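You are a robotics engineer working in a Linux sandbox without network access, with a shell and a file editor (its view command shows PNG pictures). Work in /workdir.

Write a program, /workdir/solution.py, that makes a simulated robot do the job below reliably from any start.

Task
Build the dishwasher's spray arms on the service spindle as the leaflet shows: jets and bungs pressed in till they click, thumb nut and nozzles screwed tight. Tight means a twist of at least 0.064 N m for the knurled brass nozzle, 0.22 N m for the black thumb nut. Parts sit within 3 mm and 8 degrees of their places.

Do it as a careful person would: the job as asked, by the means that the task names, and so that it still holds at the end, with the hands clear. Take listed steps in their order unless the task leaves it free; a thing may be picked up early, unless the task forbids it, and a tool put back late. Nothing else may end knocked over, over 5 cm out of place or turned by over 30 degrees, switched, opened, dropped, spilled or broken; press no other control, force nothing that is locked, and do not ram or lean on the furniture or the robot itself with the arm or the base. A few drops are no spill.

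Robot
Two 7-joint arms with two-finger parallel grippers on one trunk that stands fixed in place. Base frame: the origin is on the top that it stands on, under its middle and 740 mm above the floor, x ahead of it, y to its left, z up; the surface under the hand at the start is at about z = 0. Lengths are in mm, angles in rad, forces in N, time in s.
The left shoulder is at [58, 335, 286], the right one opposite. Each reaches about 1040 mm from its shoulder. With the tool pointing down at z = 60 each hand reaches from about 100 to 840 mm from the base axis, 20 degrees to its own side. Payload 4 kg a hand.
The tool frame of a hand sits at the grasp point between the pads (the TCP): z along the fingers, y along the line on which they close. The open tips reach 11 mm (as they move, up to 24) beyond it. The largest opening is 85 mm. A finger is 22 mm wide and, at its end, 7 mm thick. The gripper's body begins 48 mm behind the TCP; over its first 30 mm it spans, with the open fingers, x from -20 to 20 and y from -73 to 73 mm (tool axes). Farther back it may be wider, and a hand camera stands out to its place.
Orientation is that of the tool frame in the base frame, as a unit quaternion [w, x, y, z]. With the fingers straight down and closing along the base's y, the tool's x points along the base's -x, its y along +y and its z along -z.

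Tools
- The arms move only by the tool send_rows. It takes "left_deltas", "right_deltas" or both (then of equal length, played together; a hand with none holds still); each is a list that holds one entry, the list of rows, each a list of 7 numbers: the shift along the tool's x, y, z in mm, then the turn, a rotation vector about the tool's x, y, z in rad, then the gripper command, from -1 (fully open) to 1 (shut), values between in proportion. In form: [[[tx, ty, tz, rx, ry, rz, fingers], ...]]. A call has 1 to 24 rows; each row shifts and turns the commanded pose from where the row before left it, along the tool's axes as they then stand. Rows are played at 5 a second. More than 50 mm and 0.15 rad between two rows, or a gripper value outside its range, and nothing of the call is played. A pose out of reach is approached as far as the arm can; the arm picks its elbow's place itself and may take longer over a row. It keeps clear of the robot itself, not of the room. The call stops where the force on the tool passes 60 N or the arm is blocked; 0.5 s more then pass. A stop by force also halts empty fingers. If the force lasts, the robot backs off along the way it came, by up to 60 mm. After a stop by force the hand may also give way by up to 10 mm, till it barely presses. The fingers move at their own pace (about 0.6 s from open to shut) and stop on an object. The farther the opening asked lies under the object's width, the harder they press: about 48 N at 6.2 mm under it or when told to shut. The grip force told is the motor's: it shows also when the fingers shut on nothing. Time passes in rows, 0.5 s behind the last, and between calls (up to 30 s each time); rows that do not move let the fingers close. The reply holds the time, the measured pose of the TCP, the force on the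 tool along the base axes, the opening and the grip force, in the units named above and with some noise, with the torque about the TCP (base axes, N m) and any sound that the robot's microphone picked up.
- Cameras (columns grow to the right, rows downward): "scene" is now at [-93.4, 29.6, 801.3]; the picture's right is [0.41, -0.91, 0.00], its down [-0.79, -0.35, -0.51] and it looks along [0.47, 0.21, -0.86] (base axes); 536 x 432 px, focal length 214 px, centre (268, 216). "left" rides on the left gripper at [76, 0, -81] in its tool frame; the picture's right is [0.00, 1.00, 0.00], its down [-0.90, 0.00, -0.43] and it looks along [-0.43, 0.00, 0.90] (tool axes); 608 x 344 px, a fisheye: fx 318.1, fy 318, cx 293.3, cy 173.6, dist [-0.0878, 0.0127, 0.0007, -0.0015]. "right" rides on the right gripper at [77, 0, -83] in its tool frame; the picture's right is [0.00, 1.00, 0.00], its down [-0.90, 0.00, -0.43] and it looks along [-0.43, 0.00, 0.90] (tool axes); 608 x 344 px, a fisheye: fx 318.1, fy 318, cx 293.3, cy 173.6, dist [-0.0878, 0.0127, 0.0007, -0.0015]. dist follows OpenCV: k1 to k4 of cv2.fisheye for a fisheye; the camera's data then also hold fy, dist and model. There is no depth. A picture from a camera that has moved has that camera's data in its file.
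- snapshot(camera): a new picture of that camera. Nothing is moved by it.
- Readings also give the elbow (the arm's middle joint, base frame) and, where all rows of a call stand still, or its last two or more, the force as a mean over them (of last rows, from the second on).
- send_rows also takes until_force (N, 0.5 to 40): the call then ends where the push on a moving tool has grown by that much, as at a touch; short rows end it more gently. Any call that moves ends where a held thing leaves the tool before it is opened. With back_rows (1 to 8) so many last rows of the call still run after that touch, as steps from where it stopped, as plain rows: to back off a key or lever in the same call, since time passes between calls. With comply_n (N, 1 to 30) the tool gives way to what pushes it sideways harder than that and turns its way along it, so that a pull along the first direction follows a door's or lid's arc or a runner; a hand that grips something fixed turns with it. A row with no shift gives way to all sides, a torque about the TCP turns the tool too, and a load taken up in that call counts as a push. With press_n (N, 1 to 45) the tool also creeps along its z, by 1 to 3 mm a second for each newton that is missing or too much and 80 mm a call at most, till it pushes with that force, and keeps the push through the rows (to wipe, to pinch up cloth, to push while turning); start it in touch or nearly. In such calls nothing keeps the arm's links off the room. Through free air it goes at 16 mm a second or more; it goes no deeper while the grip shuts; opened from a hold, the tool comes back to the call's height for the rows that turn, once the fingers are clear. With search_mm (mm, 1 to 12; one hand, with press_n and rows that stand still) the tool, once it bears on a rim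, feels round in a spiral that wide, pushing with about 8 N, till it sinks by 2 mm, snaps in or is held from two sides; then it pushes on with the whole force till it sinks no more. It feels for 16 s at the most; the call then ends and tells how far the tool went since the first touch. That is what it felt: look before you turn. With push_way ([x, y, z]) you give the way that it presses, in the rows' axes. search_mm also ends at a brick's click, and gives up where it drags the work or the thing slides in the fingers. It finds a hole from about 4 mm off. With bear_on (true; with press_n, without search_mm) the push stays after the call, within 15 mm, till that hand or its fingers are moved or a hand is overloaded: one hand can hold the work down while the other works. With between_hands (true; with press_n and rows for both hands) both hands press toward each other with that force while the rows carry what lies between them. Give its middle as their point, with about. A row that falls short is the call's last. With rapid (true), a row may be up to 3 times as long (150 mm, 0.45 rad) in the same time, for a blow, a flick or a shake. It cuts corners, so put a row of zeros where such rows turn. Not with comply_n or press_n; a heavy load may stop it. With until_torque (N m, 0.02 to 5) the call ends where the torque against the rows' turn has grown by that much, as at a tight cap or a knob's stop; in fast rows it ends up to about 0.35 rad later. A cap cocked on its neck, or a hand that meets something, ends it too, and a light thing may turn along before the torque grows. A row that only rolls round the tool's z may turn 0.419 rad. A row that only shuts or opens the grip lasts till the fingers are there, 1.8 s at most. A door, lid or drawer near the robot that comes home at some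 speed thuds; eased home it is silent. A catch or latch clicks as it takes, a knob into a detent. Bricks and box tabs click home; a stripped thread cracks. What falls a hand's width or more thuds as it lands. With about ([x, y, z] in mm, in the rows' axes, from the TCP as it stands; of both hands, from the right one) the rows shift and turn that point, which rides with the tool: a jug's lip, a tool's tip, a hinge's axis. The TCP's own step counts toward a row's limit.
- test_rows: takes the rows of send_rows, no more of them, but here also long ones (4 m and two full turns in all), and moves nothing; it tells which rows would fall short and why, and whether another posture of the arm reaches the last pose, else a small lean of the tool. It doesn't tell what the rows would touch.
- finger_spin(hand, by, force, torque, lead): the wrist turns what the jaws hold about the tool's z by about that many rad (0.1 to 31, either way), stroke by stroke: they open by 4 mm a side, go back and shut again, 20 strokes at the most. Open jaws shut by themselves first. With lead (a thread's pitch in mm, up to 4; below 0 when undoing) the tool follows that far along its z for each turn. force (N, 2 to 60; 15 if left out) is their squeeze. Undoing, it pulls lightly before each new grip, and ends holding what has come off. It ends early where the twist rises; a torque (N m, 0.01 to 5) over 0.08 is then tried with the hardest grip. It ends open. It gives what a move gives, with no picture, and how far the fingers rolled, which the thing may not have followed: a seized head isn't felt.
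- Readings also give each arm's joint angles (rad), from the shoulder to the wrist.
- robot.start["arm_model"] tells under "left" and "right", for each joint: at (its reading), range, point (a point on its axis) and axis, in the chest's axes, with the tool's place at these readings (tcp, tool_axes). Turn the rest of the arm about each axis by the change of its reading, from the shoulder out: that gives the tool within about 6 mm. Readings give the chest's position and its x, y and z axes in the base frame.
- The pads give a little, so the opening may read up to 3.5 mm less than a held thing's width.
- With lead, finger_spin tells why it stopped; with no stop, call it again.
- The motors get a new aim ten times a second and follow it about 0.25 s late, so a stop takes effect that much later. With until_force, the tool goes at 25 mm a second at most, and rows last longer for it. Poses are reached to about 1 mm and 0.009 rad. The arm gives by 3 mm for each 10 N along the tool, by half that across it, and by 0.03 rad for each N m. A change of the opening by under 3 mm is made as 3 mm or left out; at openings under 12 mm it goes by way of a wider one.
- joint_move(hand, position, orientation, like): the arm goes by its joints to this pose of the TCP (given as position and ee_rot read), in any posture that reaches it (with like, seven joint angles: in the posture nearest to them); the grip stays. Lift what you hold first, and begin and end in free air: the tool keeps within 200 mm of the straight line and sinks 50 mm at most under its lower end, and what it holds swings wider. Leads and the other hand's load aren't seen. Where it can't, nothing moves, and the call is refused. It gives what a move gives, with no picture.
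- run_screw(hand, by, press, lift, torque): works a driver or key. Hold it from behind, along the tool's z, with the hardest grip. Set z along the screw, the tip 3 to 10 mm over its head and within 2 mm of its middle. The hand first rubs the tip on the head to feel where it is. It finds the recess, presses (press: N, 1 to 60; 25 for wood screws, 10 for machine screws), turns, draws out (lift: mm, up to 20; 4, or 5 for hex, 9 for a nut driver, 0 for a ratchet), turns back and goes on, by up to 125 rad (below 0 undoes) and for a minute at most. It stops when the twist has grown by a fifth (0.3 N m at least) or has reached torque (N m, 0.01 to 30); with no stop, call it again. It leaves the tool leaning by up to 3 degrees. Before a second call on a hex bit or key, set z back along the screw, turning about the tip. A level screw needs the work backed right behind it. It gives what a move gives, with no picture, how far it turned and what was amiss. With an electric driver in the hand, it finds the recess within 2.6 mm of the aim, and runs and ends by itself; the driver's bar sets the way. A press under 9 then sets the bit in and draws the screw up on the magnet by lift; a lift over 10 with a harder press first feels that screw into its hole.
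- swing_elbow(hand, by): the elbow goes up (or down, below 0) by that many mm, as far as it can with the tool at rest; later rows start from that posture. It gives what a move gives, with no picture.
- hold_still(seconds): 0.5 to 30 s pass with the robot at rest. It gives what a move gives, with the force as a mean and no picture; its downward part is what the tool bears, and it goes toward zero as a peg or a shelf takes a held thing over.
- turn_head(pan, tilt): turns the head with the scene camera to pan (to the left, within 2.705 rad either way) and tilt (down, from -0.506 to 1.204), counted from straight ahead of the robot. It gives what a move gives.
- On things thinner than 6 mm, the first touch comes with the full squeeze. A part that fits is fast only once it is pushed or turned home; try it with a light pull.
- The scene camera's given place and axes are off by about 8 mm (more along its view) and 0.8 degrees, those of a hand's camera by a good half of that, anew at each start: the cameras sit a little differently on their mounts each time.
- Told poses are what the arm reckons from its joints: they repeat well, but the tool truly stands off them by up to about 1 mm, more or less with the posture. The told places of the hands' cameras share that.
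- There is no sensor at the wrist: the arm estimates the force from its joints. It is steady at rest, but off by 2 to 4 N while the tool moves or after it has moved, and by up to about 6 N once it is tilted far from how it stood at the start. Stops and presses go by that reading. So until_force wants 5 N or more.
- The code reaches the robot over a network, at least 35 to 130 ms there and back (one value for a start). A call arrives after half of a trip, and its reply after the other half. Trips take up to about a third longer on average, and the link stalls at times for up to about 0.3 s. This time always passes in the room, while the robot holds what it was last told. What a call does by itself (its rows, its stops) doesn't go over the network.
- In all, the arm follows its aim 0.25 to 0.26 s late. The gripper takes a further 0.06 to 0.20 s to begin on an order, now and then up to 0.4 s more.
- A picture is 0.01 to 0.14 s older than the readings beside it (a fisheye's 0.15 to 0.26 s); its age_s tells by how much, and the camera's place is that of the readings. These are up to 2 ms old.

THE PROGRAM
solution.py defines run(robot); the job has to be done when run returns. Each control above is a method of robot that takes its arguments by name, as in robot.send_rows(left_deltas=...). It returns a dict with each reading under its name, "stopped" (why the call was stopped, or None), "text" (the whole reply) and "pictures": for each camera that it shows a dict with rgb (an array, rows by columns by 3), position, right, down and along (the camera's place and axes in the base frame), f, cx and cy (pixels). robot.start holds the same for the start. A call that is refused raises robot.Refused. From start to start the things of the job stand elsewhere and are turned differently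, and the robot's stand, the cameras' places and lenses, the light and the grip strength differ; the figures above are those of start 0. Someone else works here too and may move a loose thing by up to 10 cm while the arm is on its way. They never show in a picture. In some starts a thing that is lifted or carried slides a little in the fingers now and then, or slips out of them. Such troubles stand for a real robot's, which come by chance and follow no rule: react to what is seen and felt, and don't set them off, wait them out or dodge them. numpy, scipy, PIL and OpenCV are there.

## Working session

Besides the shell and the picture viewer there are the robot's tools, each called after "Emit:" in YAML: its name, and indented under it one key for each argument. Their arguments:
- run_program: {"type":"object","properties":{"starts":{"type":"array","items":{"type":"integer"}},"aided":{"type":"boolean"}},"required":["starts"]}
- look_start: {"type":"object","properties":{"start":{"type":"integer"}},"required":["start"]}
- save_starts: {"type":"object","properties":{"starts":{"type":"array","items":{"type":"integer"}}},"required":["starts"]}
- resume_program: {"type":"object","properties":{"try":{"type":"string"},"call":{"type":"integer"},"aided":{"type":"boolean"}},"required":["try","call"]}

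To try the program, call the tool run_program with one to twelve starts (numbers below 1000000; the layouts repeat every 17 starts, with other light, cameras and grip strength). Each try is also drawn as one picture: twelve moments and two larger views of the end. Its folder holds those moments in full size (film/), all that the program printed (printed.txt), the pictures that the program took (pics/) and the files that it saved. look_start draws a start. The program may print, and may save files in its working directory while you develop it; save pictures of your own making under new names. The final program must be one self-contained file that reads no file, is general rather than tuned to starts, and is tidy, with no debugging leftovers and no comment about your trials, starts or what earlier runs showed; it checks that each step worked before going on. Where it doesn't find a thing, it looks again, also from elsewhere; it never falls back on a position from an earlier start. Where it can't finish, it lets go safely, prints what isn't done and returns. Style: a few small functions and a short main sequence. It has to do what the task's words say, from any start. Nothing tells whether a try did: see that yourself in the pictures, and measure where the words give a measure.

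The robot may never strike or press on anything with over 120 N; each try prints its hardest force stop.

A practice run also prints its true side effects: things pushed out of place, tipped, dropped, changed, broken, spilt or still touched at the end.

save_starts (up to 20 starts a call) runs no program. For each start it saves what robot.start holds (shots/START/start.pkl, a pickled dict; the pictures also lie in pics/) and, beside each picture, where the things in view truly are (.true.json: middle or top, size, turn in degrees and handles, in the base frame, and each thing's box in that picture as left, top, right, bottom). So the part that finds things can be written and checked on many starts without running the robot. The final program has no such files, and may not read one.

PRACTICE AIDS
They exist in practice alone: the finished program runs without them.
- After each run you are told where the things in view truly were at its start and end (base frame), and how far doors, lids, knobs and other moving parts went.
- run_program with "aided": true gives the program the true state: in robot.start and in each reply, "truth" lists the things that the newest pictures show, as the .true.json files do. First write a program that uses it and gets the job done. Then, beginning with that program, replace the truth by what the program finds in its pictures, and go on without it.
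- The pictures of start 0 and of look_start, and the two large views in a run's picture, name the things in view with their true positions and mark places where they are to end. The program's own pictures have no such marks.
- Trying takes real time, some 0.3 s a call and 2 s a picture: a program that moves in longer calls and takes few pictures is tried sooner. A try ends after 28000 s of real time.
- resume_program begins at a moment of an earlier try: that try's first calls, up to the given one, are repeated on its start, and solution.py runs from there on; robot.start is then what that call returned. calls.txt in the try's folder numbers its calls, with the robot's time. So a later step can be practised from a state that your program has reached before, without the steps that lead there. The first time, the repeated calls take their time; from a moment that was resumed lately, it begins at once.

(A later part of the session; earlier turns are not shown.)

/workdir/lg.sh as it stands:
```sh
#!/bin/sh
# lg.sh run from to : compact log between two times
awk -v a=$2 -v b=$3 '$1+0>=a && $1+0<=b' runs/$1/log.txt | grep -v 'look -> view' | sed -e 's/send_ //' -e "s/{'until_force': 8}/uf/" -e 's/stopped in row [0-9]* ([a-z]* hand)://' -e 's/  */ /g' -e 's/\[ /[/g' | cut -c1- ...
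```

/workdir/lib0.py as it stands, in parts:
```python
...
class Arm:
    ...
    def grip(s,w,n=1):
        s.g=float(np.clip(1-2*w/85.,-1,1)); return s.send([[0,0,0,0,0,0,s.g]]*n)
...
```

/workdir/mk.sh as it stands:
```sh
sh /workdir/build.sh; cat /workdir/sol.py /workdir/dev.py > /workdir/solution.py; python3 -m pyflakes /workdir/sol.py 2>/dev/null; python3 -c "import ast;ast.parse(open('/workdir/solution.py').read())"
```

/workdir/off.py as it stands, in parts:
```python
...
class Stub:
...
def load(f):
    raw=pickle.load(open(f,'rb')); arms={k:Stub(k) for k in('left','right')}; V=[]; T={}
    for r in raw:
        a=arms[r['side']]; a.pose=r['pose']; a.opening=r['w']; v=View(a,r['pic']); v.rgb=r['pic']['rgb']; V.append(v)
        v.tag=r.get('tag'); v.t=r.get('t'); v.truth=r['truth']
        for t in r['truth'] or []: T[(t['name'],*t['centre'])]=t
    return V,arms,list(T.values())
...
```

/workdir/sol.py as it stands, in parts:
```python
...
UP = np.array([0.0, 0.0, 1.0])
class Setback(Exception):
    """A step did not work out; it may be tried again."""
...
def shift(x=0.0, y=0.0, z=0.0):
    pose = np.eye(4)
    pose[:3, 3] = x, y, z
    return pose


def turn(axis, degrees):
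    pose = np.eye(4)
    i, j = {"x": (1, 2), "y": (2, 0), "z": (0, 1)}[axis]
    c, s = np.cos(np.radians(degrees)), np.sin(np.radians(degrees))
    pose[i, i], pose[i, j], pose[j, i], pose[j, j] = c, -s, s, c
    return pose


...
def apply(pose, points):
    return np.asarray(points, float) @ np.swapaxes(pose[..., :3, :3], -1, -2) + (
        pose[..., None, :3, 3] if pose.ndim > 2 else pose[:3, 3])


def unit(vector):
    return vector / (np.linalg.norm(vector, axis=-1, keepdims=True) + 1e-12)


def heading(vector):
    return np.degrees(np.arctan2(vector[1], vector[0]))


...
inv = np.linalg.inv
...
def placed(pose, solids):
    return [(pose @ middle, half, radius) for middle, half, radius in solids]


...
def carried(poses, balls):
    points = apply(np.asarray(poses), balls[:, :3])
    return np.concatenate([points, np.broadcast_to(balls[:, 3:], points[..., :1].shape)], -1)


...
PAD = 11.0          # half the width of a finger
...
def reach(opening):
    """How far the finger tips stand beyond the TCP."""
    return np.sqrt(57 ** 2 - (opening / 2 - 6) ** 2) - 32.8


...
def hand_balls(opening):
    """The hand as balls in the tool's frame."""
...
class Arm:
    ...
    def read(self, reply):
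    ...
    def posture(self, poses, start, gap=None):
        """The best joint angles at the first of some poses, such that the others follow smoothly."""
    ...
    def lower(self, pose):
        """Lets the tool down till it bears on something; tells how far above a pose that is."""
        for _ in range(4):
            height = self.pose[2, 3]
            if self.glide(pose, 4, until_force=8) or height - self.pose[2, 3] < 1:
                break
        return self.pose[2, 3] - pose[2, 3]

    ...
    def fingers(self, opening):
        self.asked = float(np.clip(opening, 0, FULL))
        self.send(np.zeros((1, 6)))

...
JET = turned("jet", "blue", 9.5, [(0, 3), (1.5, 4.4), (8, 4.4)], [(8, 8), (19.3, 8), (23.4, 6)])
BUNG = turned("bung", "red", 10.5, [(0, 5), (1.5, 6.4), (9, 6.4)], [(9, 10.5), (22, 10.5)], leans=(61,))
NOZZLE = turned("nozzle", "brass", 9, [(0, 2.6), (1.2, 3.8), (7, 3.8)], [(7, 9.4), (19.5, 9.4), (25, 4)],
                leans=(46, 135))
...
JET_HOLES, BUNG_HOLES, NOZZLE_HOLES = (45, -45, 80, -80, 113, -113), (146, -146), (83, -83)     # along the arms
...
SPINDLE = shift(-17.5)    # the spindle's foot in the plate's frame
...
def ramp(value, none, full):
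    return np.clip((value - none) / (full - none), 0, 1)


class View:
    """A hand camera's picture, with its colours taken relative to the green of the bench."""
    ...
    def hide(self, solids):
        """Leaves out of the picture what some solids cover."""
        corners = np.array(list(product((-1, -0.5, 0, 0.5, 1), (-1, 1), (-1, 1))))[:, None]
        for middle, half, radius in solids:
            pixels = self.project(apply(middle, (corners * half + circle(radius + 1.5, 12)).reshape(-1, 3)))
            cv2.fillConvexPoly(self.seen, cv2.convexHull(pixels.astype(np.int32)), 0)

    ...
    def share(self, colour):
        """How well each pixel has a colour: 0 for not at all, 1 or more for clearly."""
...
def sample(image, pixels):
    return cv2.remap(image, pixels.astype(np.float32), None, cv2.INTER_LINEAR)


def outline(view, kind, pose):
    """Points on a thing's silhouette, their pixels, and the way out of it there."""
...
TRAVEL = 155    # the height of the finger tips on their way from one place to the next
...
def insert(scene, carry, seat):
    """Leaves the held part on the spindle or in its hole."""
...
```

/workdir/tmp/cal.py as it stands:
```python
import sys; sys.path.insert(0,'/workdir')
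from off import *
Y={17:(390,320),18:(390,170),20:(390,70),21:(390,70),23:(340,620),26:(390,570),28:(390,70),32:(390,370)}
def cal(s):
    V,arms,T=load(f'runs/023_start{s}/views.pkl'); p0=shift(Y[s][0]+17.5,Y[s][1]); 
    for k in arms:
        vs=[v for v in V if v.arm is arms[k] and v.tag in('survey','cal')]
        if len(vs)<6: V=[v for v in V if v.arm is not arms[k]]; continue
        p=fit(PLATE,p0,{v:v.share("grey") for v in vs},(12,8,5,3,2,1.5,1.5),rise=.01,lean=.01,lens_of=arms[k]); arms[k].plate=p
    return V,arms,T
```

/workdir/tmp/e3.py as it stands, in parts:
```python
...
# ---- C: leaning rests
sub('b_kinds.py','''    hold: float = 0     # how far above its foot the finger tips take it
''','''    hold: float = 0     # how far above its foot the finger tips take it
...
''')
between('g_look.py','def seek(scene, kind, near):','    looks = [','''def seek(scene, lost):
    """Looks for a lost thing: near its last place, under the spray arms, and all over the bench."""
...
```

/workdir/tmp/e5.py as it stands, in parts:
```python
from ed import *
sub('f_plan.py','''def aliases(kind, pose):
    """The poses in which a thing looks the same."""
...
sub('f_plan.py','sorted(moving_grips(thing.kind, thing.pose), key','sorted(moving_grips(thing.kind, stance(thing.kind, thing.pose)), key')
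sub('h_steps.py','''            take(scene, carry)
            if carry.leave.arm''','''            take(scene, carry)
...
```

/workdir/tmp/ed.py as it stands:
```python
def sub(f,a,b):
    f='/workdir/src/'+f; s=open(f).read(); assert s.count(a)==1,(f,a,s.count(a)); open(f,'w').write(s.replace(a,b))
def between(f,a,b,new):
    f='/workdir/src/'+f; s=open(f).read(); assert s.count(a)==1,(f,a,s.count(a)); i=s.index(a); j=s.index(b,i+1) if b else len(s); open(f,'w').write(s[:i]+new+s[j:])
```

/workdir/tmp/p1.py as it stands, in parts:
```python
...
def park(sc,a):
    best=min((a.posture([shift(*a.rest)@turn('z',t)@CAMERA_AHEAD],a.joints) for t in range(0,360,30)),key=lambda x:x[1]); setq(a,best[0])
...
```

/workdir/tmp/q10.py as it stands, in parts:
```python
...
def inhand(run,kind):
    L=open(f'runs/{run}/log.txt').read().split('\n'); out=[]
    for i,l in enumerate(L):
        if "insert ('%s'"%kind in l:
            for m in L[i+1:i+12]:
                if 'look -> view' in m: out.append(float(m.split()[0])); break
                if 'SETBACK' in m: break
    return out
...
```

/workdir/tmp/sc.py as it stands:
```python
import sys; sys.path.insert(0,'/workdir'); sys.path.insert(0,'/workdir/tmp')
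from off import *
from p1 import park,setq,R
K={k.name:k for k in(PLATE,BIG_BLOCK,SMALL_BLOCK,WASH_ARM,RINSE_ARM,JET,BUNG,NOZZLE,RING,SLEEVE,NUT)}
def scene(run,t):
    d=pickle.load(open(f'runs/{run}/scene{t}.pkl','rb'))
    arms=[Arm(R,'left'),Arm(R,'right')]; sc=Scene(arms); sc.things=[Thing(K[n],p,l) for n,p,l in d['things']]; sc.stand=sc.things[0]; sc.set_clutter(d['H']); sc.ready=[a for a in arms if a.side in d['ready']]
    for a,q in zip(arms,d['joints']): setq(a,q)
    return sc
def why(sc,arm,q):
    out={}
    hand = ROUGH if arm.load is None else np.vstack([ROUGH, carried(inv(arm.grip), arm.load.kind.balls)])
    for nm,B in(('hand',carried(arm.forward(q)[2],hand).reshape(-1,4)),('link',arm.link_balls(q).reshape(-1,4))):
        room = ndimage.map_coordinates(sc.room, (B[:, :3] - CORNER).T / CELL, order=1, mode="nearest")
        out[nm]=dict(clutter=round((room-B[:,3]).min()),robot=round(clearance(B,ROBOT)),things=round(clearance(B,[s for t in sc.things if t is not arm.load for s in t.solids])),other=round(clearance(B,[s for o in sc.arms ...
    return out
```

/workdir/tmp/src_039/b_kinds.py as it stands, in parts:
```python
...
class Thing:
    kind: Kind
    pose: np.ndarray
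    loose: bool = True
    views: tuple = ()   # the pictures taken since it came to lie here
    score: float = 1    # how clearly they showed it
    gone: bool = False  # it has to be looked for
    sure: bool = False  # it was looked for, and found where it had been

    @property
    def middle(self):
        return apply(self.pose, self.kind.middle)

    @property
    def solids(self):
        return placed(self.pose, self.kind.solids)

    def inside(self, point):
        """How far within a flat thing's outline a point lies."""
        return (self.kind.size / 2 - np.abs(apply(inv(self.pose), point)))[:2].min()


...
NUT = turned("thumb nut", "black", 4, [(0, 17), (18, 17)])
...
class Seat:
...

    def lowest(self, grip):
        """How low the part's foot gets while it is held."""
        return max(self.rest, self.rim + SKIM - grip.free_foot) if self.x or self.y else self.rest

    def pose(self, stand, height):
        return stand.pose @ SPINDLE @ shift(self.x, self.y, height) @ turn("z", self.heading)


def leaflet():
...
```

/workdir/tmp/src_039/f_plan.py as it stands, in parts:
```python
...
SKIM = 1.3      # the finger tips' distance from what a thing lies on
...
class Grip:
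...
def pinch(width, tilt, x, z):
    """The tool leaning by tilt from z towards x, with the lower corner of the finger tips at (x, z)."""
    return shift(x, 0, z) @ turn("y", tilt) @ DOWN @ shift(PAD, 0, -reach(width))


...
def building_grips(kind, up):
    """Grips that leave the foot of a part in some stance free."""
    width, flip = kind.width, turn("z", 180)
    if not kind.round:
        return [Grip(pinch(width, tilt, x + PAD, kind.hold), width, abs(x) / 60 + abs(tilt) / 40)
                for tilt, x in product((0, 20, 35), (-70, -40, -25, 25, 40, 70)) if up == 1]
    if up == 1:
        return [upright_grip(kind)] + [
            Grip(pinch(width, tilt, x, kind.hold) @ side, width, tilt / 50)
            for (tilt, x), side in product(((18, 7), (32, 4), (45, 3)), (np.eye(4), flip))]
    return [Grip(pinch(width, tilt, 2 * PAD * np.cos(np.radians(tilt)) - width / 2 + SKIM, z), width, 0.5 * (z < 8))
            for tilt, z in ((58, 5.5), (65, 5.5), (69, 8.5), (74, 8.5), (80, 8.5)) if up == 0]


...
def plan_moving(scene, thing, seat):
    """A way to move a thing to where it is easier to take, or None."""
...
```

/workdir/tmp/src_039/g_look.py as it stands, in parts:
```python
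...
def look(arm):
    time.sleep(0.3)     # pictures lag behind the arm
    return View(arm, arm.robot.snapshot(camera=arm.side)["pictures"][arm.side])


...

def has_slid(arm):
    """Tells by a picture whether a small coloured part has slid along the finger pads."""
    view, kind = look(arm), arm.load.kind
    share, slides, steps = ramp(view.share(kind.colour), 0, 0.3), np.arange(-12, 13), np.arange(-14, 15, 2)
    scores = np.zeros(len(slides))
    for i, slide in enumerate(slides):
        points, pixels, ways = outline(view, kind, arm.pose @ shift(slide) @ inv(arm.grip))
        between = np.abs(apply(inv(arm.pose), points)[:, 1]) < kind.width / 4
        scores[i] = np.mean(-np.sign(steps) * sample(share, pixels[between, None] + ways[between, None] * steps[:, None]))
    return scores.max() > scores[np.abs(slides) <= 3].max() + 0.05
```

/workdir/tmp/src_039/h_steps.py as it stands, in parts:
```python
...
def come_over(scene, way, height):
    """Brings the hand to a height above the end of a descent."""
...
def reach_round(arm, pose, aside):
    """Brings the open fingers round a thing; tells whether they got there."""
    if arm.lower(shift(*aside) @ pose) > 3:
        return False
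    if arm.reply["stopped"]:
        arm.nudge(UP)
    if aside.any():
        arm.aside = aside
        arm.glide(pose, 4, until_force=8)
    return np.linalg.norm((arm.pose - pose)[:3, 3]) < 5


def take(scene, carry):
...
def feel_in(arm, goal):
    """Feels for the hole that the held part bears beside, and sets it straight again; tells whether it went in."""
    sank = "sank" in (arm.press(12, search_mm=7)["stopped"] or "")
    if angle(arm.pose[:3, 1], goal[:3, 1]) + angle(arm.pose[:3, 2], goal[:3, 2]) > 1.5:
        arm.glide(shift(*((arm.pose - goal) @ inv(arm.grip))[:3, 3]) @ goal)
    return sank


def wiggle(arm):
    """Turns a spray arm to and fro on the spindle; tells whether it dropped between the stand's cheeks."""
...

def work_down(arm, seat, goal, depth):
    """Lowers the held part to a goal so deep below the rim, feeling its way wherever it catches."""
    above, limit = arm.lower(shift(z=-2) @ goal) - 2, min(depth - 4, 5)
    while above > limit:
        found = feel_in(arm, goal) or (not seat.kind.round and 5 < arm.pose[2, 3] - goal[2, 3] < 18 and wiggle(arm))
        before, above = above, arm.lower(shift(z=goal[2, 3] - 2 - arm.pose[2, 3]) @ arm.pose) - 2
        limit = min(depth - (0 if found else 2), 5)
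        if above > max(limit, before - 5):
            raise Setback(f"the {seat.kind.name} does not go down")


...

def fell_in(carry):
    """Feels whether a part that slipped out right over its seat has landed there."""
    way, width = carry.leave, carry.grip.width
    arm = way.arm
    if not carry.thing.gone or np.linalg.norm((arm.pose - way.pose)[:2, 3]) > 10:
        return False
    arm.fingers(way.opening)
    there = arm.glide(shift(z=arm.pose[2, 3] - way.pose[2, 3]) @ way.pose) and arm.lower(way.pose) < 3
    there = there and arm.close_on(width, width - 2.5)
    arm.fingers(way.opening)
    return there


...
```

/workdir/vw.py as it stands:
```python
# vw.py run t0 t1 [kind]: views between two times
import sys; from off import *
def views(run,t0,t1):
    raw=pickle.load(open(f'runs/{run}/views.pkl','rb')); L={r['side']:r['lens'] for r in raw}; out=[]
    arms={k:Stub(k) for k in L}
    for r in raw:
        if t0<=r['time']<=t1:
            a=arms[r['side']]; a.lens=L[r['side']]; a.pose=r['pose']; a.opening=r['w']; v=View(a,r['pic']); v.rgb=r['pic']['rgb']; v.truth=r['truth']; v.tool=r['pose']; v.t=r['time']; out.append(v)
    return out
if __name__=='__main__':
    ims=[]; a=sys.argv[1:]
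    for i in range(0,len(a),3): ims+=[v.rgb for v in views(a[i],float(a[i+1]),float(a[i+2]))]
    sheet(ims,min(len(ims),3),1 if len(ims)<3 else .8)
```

View /workdir/runs/039_start113/film.png

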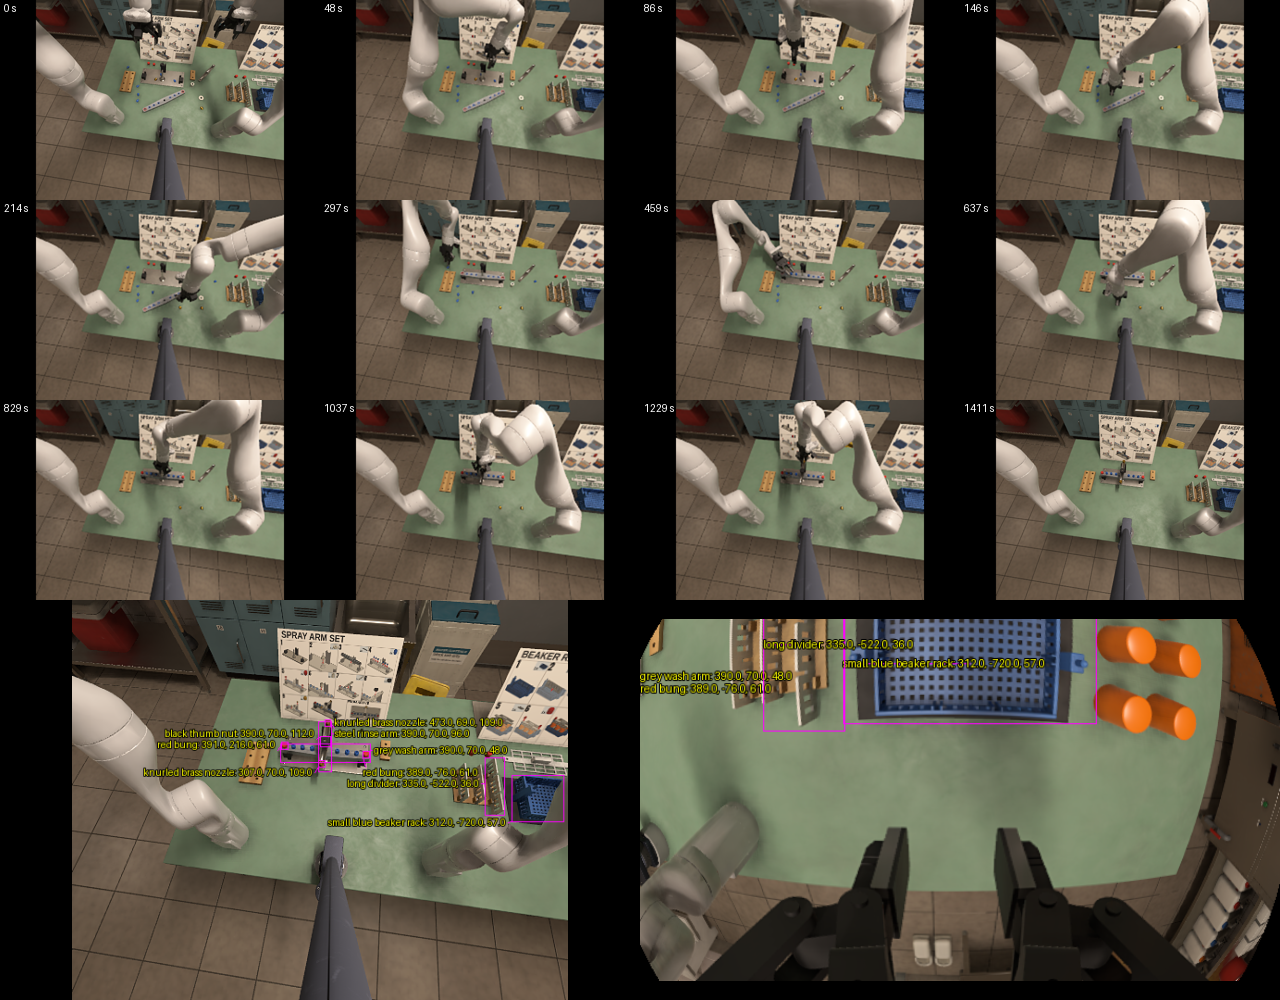

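```bash
cd /workdir && ./lg.sh 039_start112 1150 1225 260; cat tmp/q10.py; ls runs | tail -60 | tr '\n' ' '
```

```text
 1155.3 #592 joint r [517.9 -453.8 340.9] F [-3.5 -1.4 0.7] w 85.2 g0 
 1162.6 #593 joint r [506.9 -47.5 256.6] F [-3.5 0.5 0.9] w 85.2 g0 
 1164.0 #594 joint r [507.2 -47.7 176.9] F [-1.5 0.8 1.3] w 85.2 g0 
 1165.6 #595 r [505.7 -47.6 74.4] F [-3.2 -0.5 1.9] w 48.4 g0 
 1165.6 close_look -> thumb nut [503.5 -45.6 8.9] tilt 0 hd 42.2 moved [0. 0. 0.] (0.0s)
 1167.0 #597 r [506.2 -48.1 53. ] F [-2.8 0.3 1.8] w 48.4 g0 
 1168.8 #598 r uf [506.6 -47.3 29.5] F [-2.7 -0.9 2.4] w 48.4 g0 
 1170.0 #599 r [506.7 -47.3 29.6] F [-2.5 -0.9 1.9] w 32.8 g7 
 1171.0 #600 r [506.7 -47.3 29.7] F [-2.3 -0.8 2.2] w 32.8 g33 
 1172.2 #601 r [506.6 -47.6 41.7] F [-3. -0.5 1.7] w 32.8 g33 
 1173.9 #602 r [506.7 -48. 157.9] F [-2.3 0. 0.1] w 32.8 g32 
 1173.9 insert ('thumb nut', 0, 0, array([387.4, -33.3, 141.4]))
 1176.1 #603 joint r [482.1 -37.8 160. ] F [-1.9 -0.9 2.3] w 32.8 g32 
 1178.3 #604 joint r [453.7 -32.2 170.5] F [-0.8 0.1 0.4] w 32.8 g31 
 1180.5 #605 joint r [422.4 -31.3 169.9] F [-2.7 -0.7 0.4] w 32.8 g31 
 1182.6 #606 joint r [386.9 -33. 171.6] F [-1.8 -0.2 0.4] w 32.8 g32 
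 1183.4 #607 r [387.6 -33.5 157.1] F [-1.3 -0.7 0.3] w 32.8 g32 
 1184.4 #608 r [388. -33.2 157.3] F [-1. -0.7 0.1] w 32.8 g57 
 1185.6 #609 r uf [387.8 -33.3 155. ] F [-1.6 -0.5 1.3] w 32.8 g57 FORCE
 1186.7 #610 r uf [388. -33.1 155. ] F [-2.1 -0.3 0.9] w 32.8 g57 FORCE
 1192.8 #611 r {'press_n': 12, 'search_mm': 7} [392.5 -28. 144. ] F [-1.1 0.4 0.5] w 32.8 g57 the right tool went since the first touch: [4.0, 5.1, -11.1] | it sank and bears again, or is held from two sides; the commanded pose is now the measured one
 1193.6 #612 r [392.7 -26.6 144. ] F [-0.7 -0.4 0.2] w 32.8 g57 
 1194.9 #613 r uf [392.7 -26.6 143.9] F [-1.5 -0.4 0.7] w 32.8 g57 FORCE
 1195.8 #614 r [392.7 -26.6 143.8] F [-2.1 -0.2 0.3] w 48.8 g0 
 1196.8 #615 r [392.5 -26.8 156.4] F [-1. -1.2 0.1] w 48.8 g0 
 1197.6 #616 r [392.6 -26.8 175.6] F [-0.4 -0.8 1. ] w 48.8 g0 
 1197.6 screw_tight ('thumb nut', 0, 0)
 1203.5 #617 joint r [390.1 -30. 198.8] F [-2.8 -0.9 1.3] w 48.8 g0 
 1204.5 #618 r [389.5 -31.1 161.3] F [-2.7 -0.9 2.6] w 48.8 g0 
 1206.3 #619 r uf [389.7 -30.8 139.3] F [-3.6 -2. 1.6] w 48.8 g0 
 1207.5 #620 r [393.4 -24. 144.5] F [1.3 8.5 6.9] w 20.8 g59 
 1209.5 #621 r [394.8 -21.6 147.7] F [-2.7 0.2 0.9] w 48.4 g0 
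 1209.5 clear_seat ('thumb nut', 0, 0)
 1210.5 #622 r [389.9 -30.4 151.1] F [-2. 0.3 1.5] w 48.4 g0 
 1211.3 #623 r [389.9 -30.1 168.5] F [-1.5 -0.7 -0.2] w 48.4 g0 
 1215.5 #624 joint r [389.7 -30.6 199.4] F [-2.5 -0.5 0. ] w 48.4 g0 
 1216.5 #625 r [389.4 -30.7 160.9] F [-1.3 -0.2 -0.1] w 70.4 g0 
 1218.3 #626 r uf [390.3 -30. 139.3] F [-1.6 -1.8 2.3] w 70.4 g0 
 1219.5 #627 r [390.3 -29.8 139.4] F [-2.2 -1.8 2.5] w 49.6 g0 
 1220.8 #628 r [390.3 -29.8 139.4] F [-2.4 -1.7 2.5] w 45.6 g0 
 1222.1 #629 r [390.3 -29.8 139.4] F [-2.4 -1.8 2.4] w 42.4 g0 
 1223.3 #630 r [390.3 -29.8 139.4] F [-2.5 -1.8 2.6] w 39.6 g0 
 1224.6 #631 r [390.3 -29.8 139.4] F [-2.2 -1.7 2.4] w 36.4 g0 
import sys; sys.path.insert(0,'/workdir')
from vw import *
import re
ims=[]
def inhand(run,kind):
    L=open(f'runs/{run}/log.txt').read().split('\n'); out=[]
    for i,l in enumerate(L):
        if "insert ('%s'"%kind in l:
            for m in L[i+1:i+12]:
                if 'look -> view' in m: out.append(float(m.split()[0])); break
                if 'SETBACK' in m: break
    return out
for run in ('037_start100','037_start101','037_start102','037_start104'):
    for t in inhand(run,'nozzle'):
        v=views(run,t-.1,t+.1)[0]; ims.append(v.rgb[100:344,170:420]); print(run,t)
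v=views('037_start100',1533,1534)[0]; ims.append(v.rgb[60:304,170:420])
sheet(ims,5,1.2)
025_start17 025_start18 025_start20 025_start23 026_start36 026_start39 026_start41 026_start42 026_start43 026_start44 026_start45 026_start49 027_start36 027_start39 027_start42 027_start45 028_start39 029_start39 030_start36 031_start39 032_start39 033_start46 033_start47 033_start48 033_start50 033_start51 033_start55 033_start57 033_start66 034_start57 035_start18 035_start20 035_start21 035_start23 036_start50 037_start100 037_start101 037_start102 037_start103 037_start104 037_start105 037_start106 037_start107 037_start108 037_start109 037_start110 037_start111 038_start105 039_start112 039_start113 039_start114 039_start115 039_start116 039_start117 039_start118 039_start119 039_start120 039_start121 039_start122 039_start123 
```

```bash
cd /workdir && cat > tmp/q15.py <<'E'
import sys; sys.path.insert(0,'/workdir')
from vw import *
import re,glob,pickle
num=lambda s:[float(x) for x in re.findall(r'-?\d+\.?\d*(?:e-?\d+)?',s)]
KK={'jet':JET,'bung':BUNG,'nozzle':NOZZLE}
data=[]; first=[]
for f in sorted(glob.glob('runs/03[3-9]_*/log.txt')):
    run=f.split('/')[1]; L=open(f).read().split('\n')
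    st=[l for l in L if l.strip().startswith('stand [')]
    if not st: continue
    n=num(st[0]); stand=shift(n[0],n[1])@turn('z',n[4])
    V=None
    for i,l in enumerate(L):
        m=re.search(r"insert \('([a-z ]+)', (-?\d+), (-?\d+), array\((.*)\)\)",l)
        if not m: continue
        kind=m[1]; x,y=int(m[2]),int(m[3]); zs=[]; t=None; alarm=False; fz=None
        for q in L[i+1:i+25]:
            if 'look -> view' in q: t=float(q.split()[0])
            if 'SETBACK' in q: alarm='slid' in q; break
            mm=re.search(r'#\d+ send_ \w (\{.*?\})? *\[(.*?)\] F',q)
            if mm:
                z=num(mm[2])[2]
                if mm[1] and 'until_force' in mm[1]:
                    fz=z
                    if 'FORCE' not in q: break
                elif fz is not None: break
                else: zs.append(z)
        if fz is not None and zs: first.append((run,l.split()[0],kind,round(zs[-1]-fz,1)))
        if t and kind in KK:
            V=V or views(run,0,1e9)
            v=min(V,key=lambda v:abs(v.t-t)); rim=103 if kind=='nozzle' else 59
            others=[stand@SPINDLE@shift(0,yy,51) for yy in JET_HOLES[:JET_HOLES.index(y)]] if kind=='jet' else []
            data.append(dict(run=run,t=t,kind=kind,rgb=v.rgb,share=v.share(KK[kind].colour),mount=v.pose,focal=v.focal,centre=v.centre,bend=v.bend,tool=v.tool,pose=stand@SPINDLE@shift(x,y,rim+10),others=others,alarm=alarm))
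pickle.dump(data,open('tmp/inhand.pkl','wb')); print(len(data),len(first))
for k in sorted({f[2] for f in first}):
    a=np.array([f[3] for f in first if f[2]==k]); print(k,len(a),np.sort(a)[:8])
print([f for f in first if f[3]<8.5])
print([(d['run'],d['t'],d['kind']) for d in data if d['alarm']])
E
python3 tmp/q15.py
```

```text
333 494
bearing ring 35 [ 8.5  9.   9.1  9.6 24.7 24.7 24.9 25.3]
bung 67 [ 8.9  9.6  9.6  9.7  9.9 10.  10.2 10.2]
jet 191 [ 7.7  9.4  9.4 10.1 10.1 10.9 11.2 11.5]
nozzle 73 [ 9.2  9.4  9.6  9.9 10.  10.  10.7 10.8]
rinse arm 30 [ 7.1  7.9  8.3 25.2 26.9 27.1 37.7 38. ]
spacer sleeve 31 [ 8.3  9.   9.2 25.3 25.4 25.9 65.6 67.6]
thumb nut 31 [2.3 7.4 8.6 8.7 8.9 8.9 8.9 9.6]
wash arm 36 [ 7.1  9.1  9.1 24.1 25.5 25.8 27.2 41.9]
[('037_start102', '828.8', 'rinse arm', 7.9), ('037_start105', '182.3', 'wash arm', 7.1), ('037_start106', '858.6', 'rinse arm', 8.3), ('039_start112', '1112.5', 'rinse arm', 7.1), ('039_start112', '1173.9', 'thumb nut', 2.3), ('039_start115', '627.5', 'jet', 7.7), ('039_start115', '892.3', 'thumb nut', 7.4), ('039_start117', '1173.5', 'spacer sleeve', 8.3)]
[('033_start51', 463.4, 'jet'), ('033_start51', 519.8, 'jet'), ('039_start116', 350.2, 'jet'), ('039_start117', 666.4, 'jet'), ('039_start117', 721.0, 'jet'), ('039_start119', 521.2, 'jet'), ('039_start119', 575.9, 'jet')]
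```

```bash
cd /workdir && cat > tmp/q16.py <<'E'
import sys; sys.path.insert(0,'/workdir')
from vw import *
data=pickle.load(open('tmp/inhand.pkl','rb')); KK={'jet':JET,'bung':BUNG,'nozzle':NOZZLE}
def mk(d):
    v=View.__new__(View); v.arm=Stub('l'); v.mount=d['mount']; v.focal=d['focal']; v.centre=d['centre']; v.bend=d['bend']; return v
def curve(d,variant,off):
    view,kind=mk(d),KK[d['kind']]; tool=d['tool']; grip=inv(d['pose'])@tool@shift(off)
    share, slides, steps = ramp(d['share'], 0, 0.3), np.arange(-12, 13), np.arange(-14, 15, 2)
    view.seen=np.ones_like(share)
    view.hide([s for p in d['others'] for s in placed(p,JET.solids)])
    if variant==1: share=np.where(view.seen>0,share,0.5).astype(np.float32)
    scores=np.zeros(len(slides))
    for i, slide in enumerate(slides):
        points, pixels, ways = outline(view, kind, tool @ shift(slide) @ inv(grip))
        between = np.abs(apply(inv(tool), points)[:, 1]) < kind.width / 4
        if variant==2: between&=ways[:,1]>0
        scores[i] = np.mean(-np.sign(steps) * sample(share, pixels[between, None] + ways[between, None] * steps[:, None]))
    return scores.max()-scores[np.abs(slides) <= 3].max()
for variant in (0,1,2):
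    for off in (0,-6,6,-9,9):
        r=np.array([curve(d,variant,off) for d in data[::1 if off==0 else 3]]); ks=np.array([d['kind'] for d in data[::1 if off==0 else 3]])
        print(variant,off,{k:'%d/%d'%((r[ks==k]>.05).sum(),(ks==k).sum()) for k in KK},np.sort(r)[-8:] if off==0 else '')
E
python3 tmp/q16.py
```

```text
0 0 {'jet': '7/195', 'bung': '0/65', 'nozzle': '0/73'} [0.03 0.07 0.08 0.09 0.11 0.11 0.13 0.16]
0 -6 {'jet': '59/66', 'bung': '18/21', 'nozzle': '24/24'} 
0 6 {'jet': '44/66', 'bung': '20/21', 'nozzle': '9/24'} 
0 -9 {'jet': '62/66', 'bung': '20/21', 'nozzle': '24/24'} 
0 9 {'jet': '66/66', 'bung': '21/21', 'nozzle': '23/24'} 
1 0 {'jet': '2/195', 'bung': '0/65', 'nozzle': '0/73'} [0.02 0.02 0.02 0.02 0.03 0.05 0.07 0.11]
1 -6 {'jet': '59/66', 'bung': '18/21', 'nozzle': '24/24'} 
1 6 {'jet': '40/66', 'bung': '20/21', 'nozzle': '9/24'} 
1 -9 {'jet': '63/66', 'bung': '20/21', 'nozzle': '24/24'} 
1 9 {'jet': '65/66', 'bung': '21/21', 'nozzle': '23/24'} 
2 0 {'jet': '22/195', 'bung': '5/65', 'nozzle': '2/73'} [0.23 0.25 0.25 0.26 0.26 0.28 0.35 0.41]
2 -6 {'jet': '38/66', 'bung': '12/21', 'nozzle': '24/24'} 
2 6 {'jet': '54/66', 'bung': '20/21', 'nozzle': '8/24'} 
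2 -9 {'jet': '54/66', 'bung': '20/21', 'nozzle': '24/24'} 
2 9 {'jet': '61/66', 'bung': '19/21', 'nozzle': '21/24'} 
```

```bash
cd /workdir/tmp && cat > e60.py <<'E'
from ed import *
sub('h_steps.py','if arm.lower(shift(*aside) @ pose) > 3:','if arm.lower(shift(*aside) @ pose) > 4.5:')
between('h_steps.py','def work_down(','def fell_in(','''def work_down(arm, seat, goal, depth, above):
    """Brings a part from so far above a goal down to it, so deep below the rim, feeling its way wherever it catches."""
    limit = min(depth - 4, 5)
    while above > limit:
        found = feel_in(arm, goal) or (not seat.kind.round and 5 < arm.pose[2, 3] - goal[2, 3] < 18 and wiggle(arm))
        before, above = above, arm.lower(shift(z=goal[2, 3] - 2 - arm.pose[2, 3]) @ arm.pose) - 2
        limit = min(depth - (0 if found else 2), 5)
        if above > max(limit, before - 5):
            raise Setback(f"the {seat.kind.name} does not go down")


def regrip(seat):
    """Has a part put back and taken anew, unless that was done twice already."""
    if seat.slides < 2:
        seat.slides += 1
        raise Setback(f"the {seat.kind.name} has slid in the fingers")


def bring_in(scene, carry, seat):
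    """Takes the held part onto the spindle or into its hole."""
    arm, goal, depth = carry.leave.arm, carry.leave.pose, seat.rim - seat.lowest(carry.grip)
    come_over(scene, carry.leave, depth + 10)
    if seat.in_arm and has_slid(scene, arm):
        regrip(seat)
    arm.fingers(0)
    above = arm.lower(shift(z=-2) @ goal) - 2
    if above > depth + 4.5:
        regrip(seat)
    work_down(arm, seat, goal, depth, above)


''')
sub('b_kinds.py','''    def lowest(self, grip):
        """How low the part's foot gets while it is held."""
        return max(self.rest, self.rim + SKIM - grip.free_foot) if self.x or self.y else self.rest
''','''    @property
    def in_arm(self):
        """The place is a hole in a spray arm."""
        return bool(self.x or self.y)

    def lowest(self, grip):
        """How low the part's foot gets while it is held."""
        return max(self.rest, self.rim + SKIM - grip.free_foot) if self.in_arm else self.rest
''')
between('g_look.py','def has_slid(','    scores = np.zeros','''def has_slid(scene, arm):
    """Tells by a picture whether a small coloured part has slid along the finger pads."""
    view, kind = look(arm), arm.load.kind
    view.seen[:] = 1
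    view.hide([s for thing in scene.things if thing.kind is kind and not thing.loose for s in thing.solids])
    share = ramp(view.share(kind.colour), 0, 0.3) * view.seen + (1 - view.seen) / 2
    slides, steps = np.arange(-12, 13), np.arange(-14, 15, 2)
''')
sub('f_plan.py','''    if up == 1:
        return building_grips(kind, up)
    if not kind.round:
        roll''','''    if up == 1:
        return building_grips(kind, up) + [
            Grip(pinch(kind.width, tilt, x, kind.hold) @ side, kind.width, 1 + tilt / 50, entry=50)
            for (tilt, x), side in product(((45, 3), (58, 0), (70, -2)), sides) if kind.round]
    if not kind.round:
        roll''')
E
python3 e60.py && cd .. && sh mk.sh && ls runs/039_start112/*.pkl && cat > tmp/q17.py <<'E'
from sc import *
sc=scene('039_start112',1261)
for t in sc.things: print(t.kind.name,t.middle,t.loose)
th=[t for t in sc.things if t.kind is NUT][0]; seat=[s for s in leaflet() if s.kind is NUT][0]
for margin in (4,0,-4):
    sc.margin=margin; t=time.time(); c=plan_moving(sc,th,seat); print(margin,time.time()-t, c and (c.take.arm.side,c.take.pose,c.take.aside,c.leave.pose[:3,3],c.take.opening))
E
python3 tmp/q17.py
```

```text
runs/039_start112/scene1231.pkl
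runs/039_start112/scene1261.pkl
runs/039_start112/scene1327.pkl
runs/039_start112/scene1425.pkl
runs/039_start112/scene1459.pkl
runs/039_start112/scene1518.pkl
runs/039_start112/scene1709.pkl
runs/039_start112/scene1729.pkl
runs/039_start112/scene1790.pkl
runs/039_start112/scene1867.pkl
runs/039_start112/scene1909.pkl
runs/039_start112/scene1964.pkl
runs/039_start112/scene227.pkl
runs/039_start112/scene282.pkl
runs/039_start112/scene835.pkl
runs/039_start112/scene867.pkl
runs/039_start112/views.pkl
stand [407.23 -30.52   4.  ] False
big block [339.9  225.65   7.04] False
small block [ 454.43 -255.62    7.21] False
rinse arm [389.73 -30.47  96.  ] False
jet [390.04  82.53  62.69] False
jet [ 389.42 -143.47   62.71] False
jet [389.95  49.53  62.69] False
jet [389.61 -75.47  62.7 ] False
jet [ 389.51 -110.47   62.71] False
jet [389.86  14.53  62.7 ] False
bung [390.14 115.53  60.99] False
nozzle [ 190.1  -123.58    9.43] True
nozzle [510.19  81.65   9.38] True
spacer sleeve [389.73 -30.47  74.  ] False
bearing ring [389.73 -30.47  32.5 ] False
wash arm [389.73 -30.47  48.  ] False
bung [ 389.32 -176.47   61.01] False
thumb nut [326.09   5.12   9.  ] True
4 2.914762020111084 None
0 2.953660011291504 None
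-4 2.992807149887085 None
```

```bash
cd /workdir && cat > tmp/q18.py <<'E'
from sc import *
sc=scene('039_start112',1261); park(sc.arms[0]); park(sc.arms[1])
th=[t for t in sc.things if t.kind is NUT][0]; kind=NUT
gap=partial(sc.gap,skip=th)
for tilt,x,z in ((18,7,4),(32,4,4),(45,3,4),(58,0,4),(70,-2,4),(32,4,9),(45,3,9),(45,0,9)):
  for si,side in enumerate((np.eye(4),turn('z',180))):
    out=[]
    for a in range(0,360,10):
        pose=th.pose@turn('z',a)@pinch(kind.width,tilt,x,z)@side
        hand=hand_balls(41); g0=gap(carried(pose,hand))
        if g0<0.2: continue
        for entry in (0,25,50,80):
            aside=unit(pose[:3,2]*[-1,-1,0])*entry; foot=shift(*aside)@pose
            g1=gap(carried([shift(*aside*i/5)@pose for i in range(5)],hand)); g2=gap(carried([shift(z=h)@foot for h in (4,12,25,45,70,100)],hand))
            if g1>.2 and g2>1.2:
                top=shift(z=max(TRAVEL-apply(pose,UP*reach(34))[2],60))@foot
                ok=[(np.isfinite(arm.posture([top,shift(z=45)@foot,pose],arm.joints)[1]),np.isfinite(arm.posture([top,shift(z=45)@foot,pose],arm.joints,gap)[1])) for arm in sc.arms]
                out.append((round(heading(-pose[:3,2])),entry,''.join('%d%d '%o for o in ok))); break
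        else: out.append((round(heading(-pose[:3,2])),'x'))
    print(tilt,x,z,si,out)
print([a.side for a in sc.ready])
E
python3 tmp/q18.py; grep -n "def park" -A6 tmp/p1.py
```

```text
20:def park(sc,a):
21-    best=min((a.posture([shift(*a.rest)@turn('z',t)@CAMERA_AHEAD],a.joints) for t in range(0,360,30)),key=lambda x:x[1]); setq(a,best[0])
22-def setq(a,q): a.joints=q; a.pose=a.forward(q)[2][0]
23-def go(sc,d):
24-    if d.arm.load:
25-        a=d.arm; print("      leeway",a.low0,sc.leeway(a,d.top),end=" "); setq(a,a.raised(a.joints,-a.low0)); g=a.raised(d.joints,-sc.leeway(a,d.top)); p=sc.route(a,g); print([int(a.forward(q)[2][0,2,3]) for q in p])
26-    for o in sc.arms:Traceback (most recent call last):
  File "/workdir/tmp/q18.py", line 2, in <module>
    sc=scene('039_start112',1261); park(sc.arms[0]); park(sc.arms[1])
                                   ~~~~^^^^^^^^^^^^
TypeError: park() missing 1 required positional argument: 'a'
```

```bash
cd /workdir && sed -i 's/park(sc.arms\[0\]); park(sc.arms\[1\])/park(sc,sc.arms[0]); park(sc,sc.arms[1])/' tmp/q18.py && python3 tmp/q18.py
```

```text
18 7 4 0 []
18 7 4 1 []
32 4 4 0 []
32 4 4 1 []
45 3 4 0 [(157, 50, '00 10 '), (167, 'x'), (177, 'x'), (-173, 'x')]
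45 3 4 1 [(157, 50, '00 10 '), (167, 'x'), (177, 'x'), (-173, 'x')]
58 0 4 0 [(157, 50, '00 10 '), (-163, 'x'), (-153, 80, '10 00 ')]
58 0 4 1 []
70 -2 4 0 []
70 -2 4 1 []
32 4 9 0 [(117, 25, '00 11 '), (127, 25, '00 11 '), (137, 25, '00 11 ')]
32 4 9 1 [(117, 25, '00 11 '), (127, 25, '00 11 '), (137, 25, '00 11 ')]
45 3 9 0 [(117, 25, '00 11 '), (127, 25, '00 11 '), (137, 25, '00 11 '), (147, 25, '00 10 '), (157, 50, '00 10 '), (167, 'x'), (177, 'x')]
45 3 9 1 [(117, 25, '00 11 '), (127, 25, '00 11 '), (137, 25, '00 11 '), (147, 25, '00 11 '), (157, 50, '00 10 '), (167, 'x'), (177, 'x')]
45 0 9 0 [(117, 25, '00 11 '), (127, 25, '00 11 '), (137, 25, '00 11 '), (147, 25, '00 10 '), (157, 50, '00 10 '), (167, 'x'), (177, 'x')]
45 0 9 1 [(117, 25, '00 11 '), (127, 25, '00 11 '), (137, 25, '00 11 '), (147, 25, '00 11 '), (157, 50, '00 10 '), (167, 'x'), (177, 'x')]
['left', 'right']
```

```bash
cd /workdir/tmp && cat hm.py; cat > e61.py <<'E'
from ed import *
sub('f_plan.py','''            Grip(pinch(kind.width, tilt, x, kind.hold) @ side, kind.width, 1 + tilt / 50, entry=50)
            for (tilt, x), side in product(((45, 3), (58, 0), (70, -2)), sides) if kind.round]
''','''            Grip(pinch(kind.width, tilt, x, kind.height / 2) @ side, kind.width, 1 + tilt / 50, entry)
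            for (tilt, x, entry), side in product(((0, PAD, 0), (32, 4, 25), (45, 3, 50), (58, 0, 50), (70, -2, 50)), sides)
            if kind.round]
''')
E
python3 e61.py; cd ..; python3 tmp/q17.py | tail -12
```

```text
# height map picture of a scene
from sc import *
def hm(sc,pts=(),s=5):
    H=np.clip(sc.heights/TALLEST*255,0,255).astype(np.uint8); im=cv2.applyColorMap(cv2.resize(H,None,fx=s,fy=s,interpolation=cv2.INTER_NEAREST),cv2.COLORMAP_VIRIDIS)[...,::-1].copy()
    px=lambda p:(int(((p[1]-CORNER[1])/CELL+.5)*s),int(((p[0]-CORNER[0])/CELL+.5)*s))
    for t in sc.things:
        c=apply(t.pose,np.vstack(t.kind.pieces)); cv2.polylines(im,[cv2.convexHull(np.array([px(p) for p in c]))],True,(255,255,255))
    for p in pts: cv2.circle(im,px(p),4,(255,0,0),-1)
    for x in range(0,900,100): cv2.putText(im,str(x),(0,px([x,0])[1]),0,.4,(255,0,0))
    for y in range(-800,1200,200): cv2.putText(im,str(y),(px([0,y])[0],12),0,.4,(255,0,0))
    return im
4 5.2829155921936035 ('right', array([[  0.51,  -0.8 ,   0.32, 321.89],
       [ -0.67,  -0.61,  -0.42,  10.63],
       [  0.53,  -0.  ,  -0.85,  34.44],
       [  0.  ,   0.  ,   0.  ,   1.  ]]), array([-15.15,  19.89,  -0.  ]), array([266.54,  35.48,  34.44]), np.float64(48.0))
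0 5.370797157287598 ('right', array([[  0.51,  -0.8 ,   0.32, 321.89],
       [ -0.67,  -0.61,  -0.42,  10.63],
       [  0.53,  -0.  ,  -0.85,  34.44],
       [  0.  ,   0.  ,   0.  ,   1.  ]]), array([-15.15,  19.89,  -0.  ]), array([266.54,  35.48,  34.44]), np.float64(48.0))
-4 5.373617649078369 ('right', array([[  0.51,  -0.8 ,   0.32, 321.89],
       [ -0.67,  -0.61,  -0.42,  10.63],
       [  0.53,  -0.  ,  -0.85,  34.44],
       [  0.  ,   0.  ,   0.  ,   1.  ]]), array([-15.15,  19.89,  -0.  ]), array([266.54,  35.48,  34.44]), np.float64(48.0))
```

```bash
cd /workdir && cat mkd.sh; cat tmp/tail1.py; ./lg.sh 039_start112 1224 1262 200 | tail -32
```

```text
sh /workdir/mk.sh; cat /workdir/drop.py >> /workdir/solution.py

# ======== practice harness ========
_bad = {JET: 1, BUNG: 1, NOZZLE: 2}
_work = work_down
def work_down(arm, seat, goal, depth):
    if _bad.get(seat.kind, 0):
        _bad[seat.kind] -= 1
        along = unit((goal @ inv(arm.grip))[:3, 3] * [1, 1, 0] - _S['sc'].stand.pose[:3, 3] * [1, 1, 0] + _S['sc'].stand.pose[:3, 0] * 17.5)
        arm.nudge(-along * (9 if seat.kind is not BUNG else 12)); arm.lower(shift(z=-20) @ arm.pose); _log('HARNESS misplaces'); return
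    _work(arm, seat, goal, depth)
def _part(robot):
    scene = _S['sc'] = Scene([Arm(robot, "left"), Arm(robot, "right")])
    for a in scene.arms: a.fingers(FULL)
    survey(scene)
    _log('lost', [t.kind.name for t in scene.lost])
    scene.lost = [t for t in scene.lost if t.kind is not RING]
    scene.things = [t for t in scene.things if t.kind is not RING]
    for t in scene.things:
        if t.kind is RINSE_ARM: t.pose = t.pose @ turned_over(RINSE_ARM)
    try:
        for seat in leaflet()[1:]: persist(scene, seat, fit_part)
    except Setback as e: print('Stopped', e)
    withdraw(scene)
_run = _part
 1224.6 #631 r [390.3 -29.8 139.4] F [-2.2 -1.7 2.4] w 36.4 g0 
 1225.9 #632 r [390.3 -29.8 139.4] F [-2.2 -1.7 2.4] w 32.5 g0 
 1227.2 #633 r [390.3 -29.8 139.3] F [-2.3 -1.8 2.3] w 29.6 g0 
 1228.5 #634 r [390.3 -29.7 139.3] F [-2.2 -1.7 2.3] w 26.4 g0 
 1229.8 #635 r [390.3 -29.7 139.3] F [-2.3 -1.9 2.5] w 23.6 g0 
 1231.1 #636 r [390.3 -29.7 139.3] F [-2.3 -1.9 2.4] w 20.4 g0 
 1231.1 !! SETBACK the thumb nut is not on its thread
 1232.3 #637 r [389.9 -30.1 151.1] F [-1.7 -0.3 2. ] w 20.4 g0 
 1233.3 #638 r [390.5 -29.4 179.9] F [-0.5 -0.9 0.9] w 20.4 g0 
 1233.3 seek ('thumb nut', array([389.7, -30.5, 121. ]))
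 1240.4 #639 joint r [380.8 12. 188.6] F [-1.7 -0.9 2.2] w 20.4 g0 
 1242.0 #640 r [380.7 11.9 188.2] F [-1.8 -1.1 2. ] w 84.8 g0 
 1247.6 #642 joint r [431.6 -43.6 188.5] F [-0.5 -0.3 0.3] w 84.8 g0 
 1248.4 #643 r [431.5 -43.4 188.3] F [-0.7 -0.2 0.3] w 84.8 g0 
 1254.4 #645 joint r [444.3 12.9 188.1] F [-2.5 1.2 2. ] w 84.8 g0 
 1255.2 #646 r [444.6 12.7 188.2] F [-2.4 1.4 1.9] w 84.8 g0 
 1261.0 #648 joint r [489.8 -47.2 188.3] F [-1.4 -0.6 1.8] w 84.8 g0 
 1261.8 #649 r [489.7 -47.2 188.4] F [-1.5 -0.5 1.8] w 84.8 g0 
 1261.8 seek -> thumb nut [326.1 5.1 9. ] tilt 0 hd 117.3 score 0.77 (1.0s)
 1261.8 fit_part ('thumb nut', 0, 0)
 1261.8 plan_building -> None (3.5s)
 1261.8 plan_moving -> None (1.6s)
 1261.8 plan_moving -> None (1.6s)
 1261.8 plan_moving -> None (1.5s)
 1261.8 plan_moving -> None (1.5s)
 1261.8 !! SETBACK no hand gets at the thumb nut
 1261.8 seek ('thumb nut', array([326.1, 5.1, 9. ]))
```

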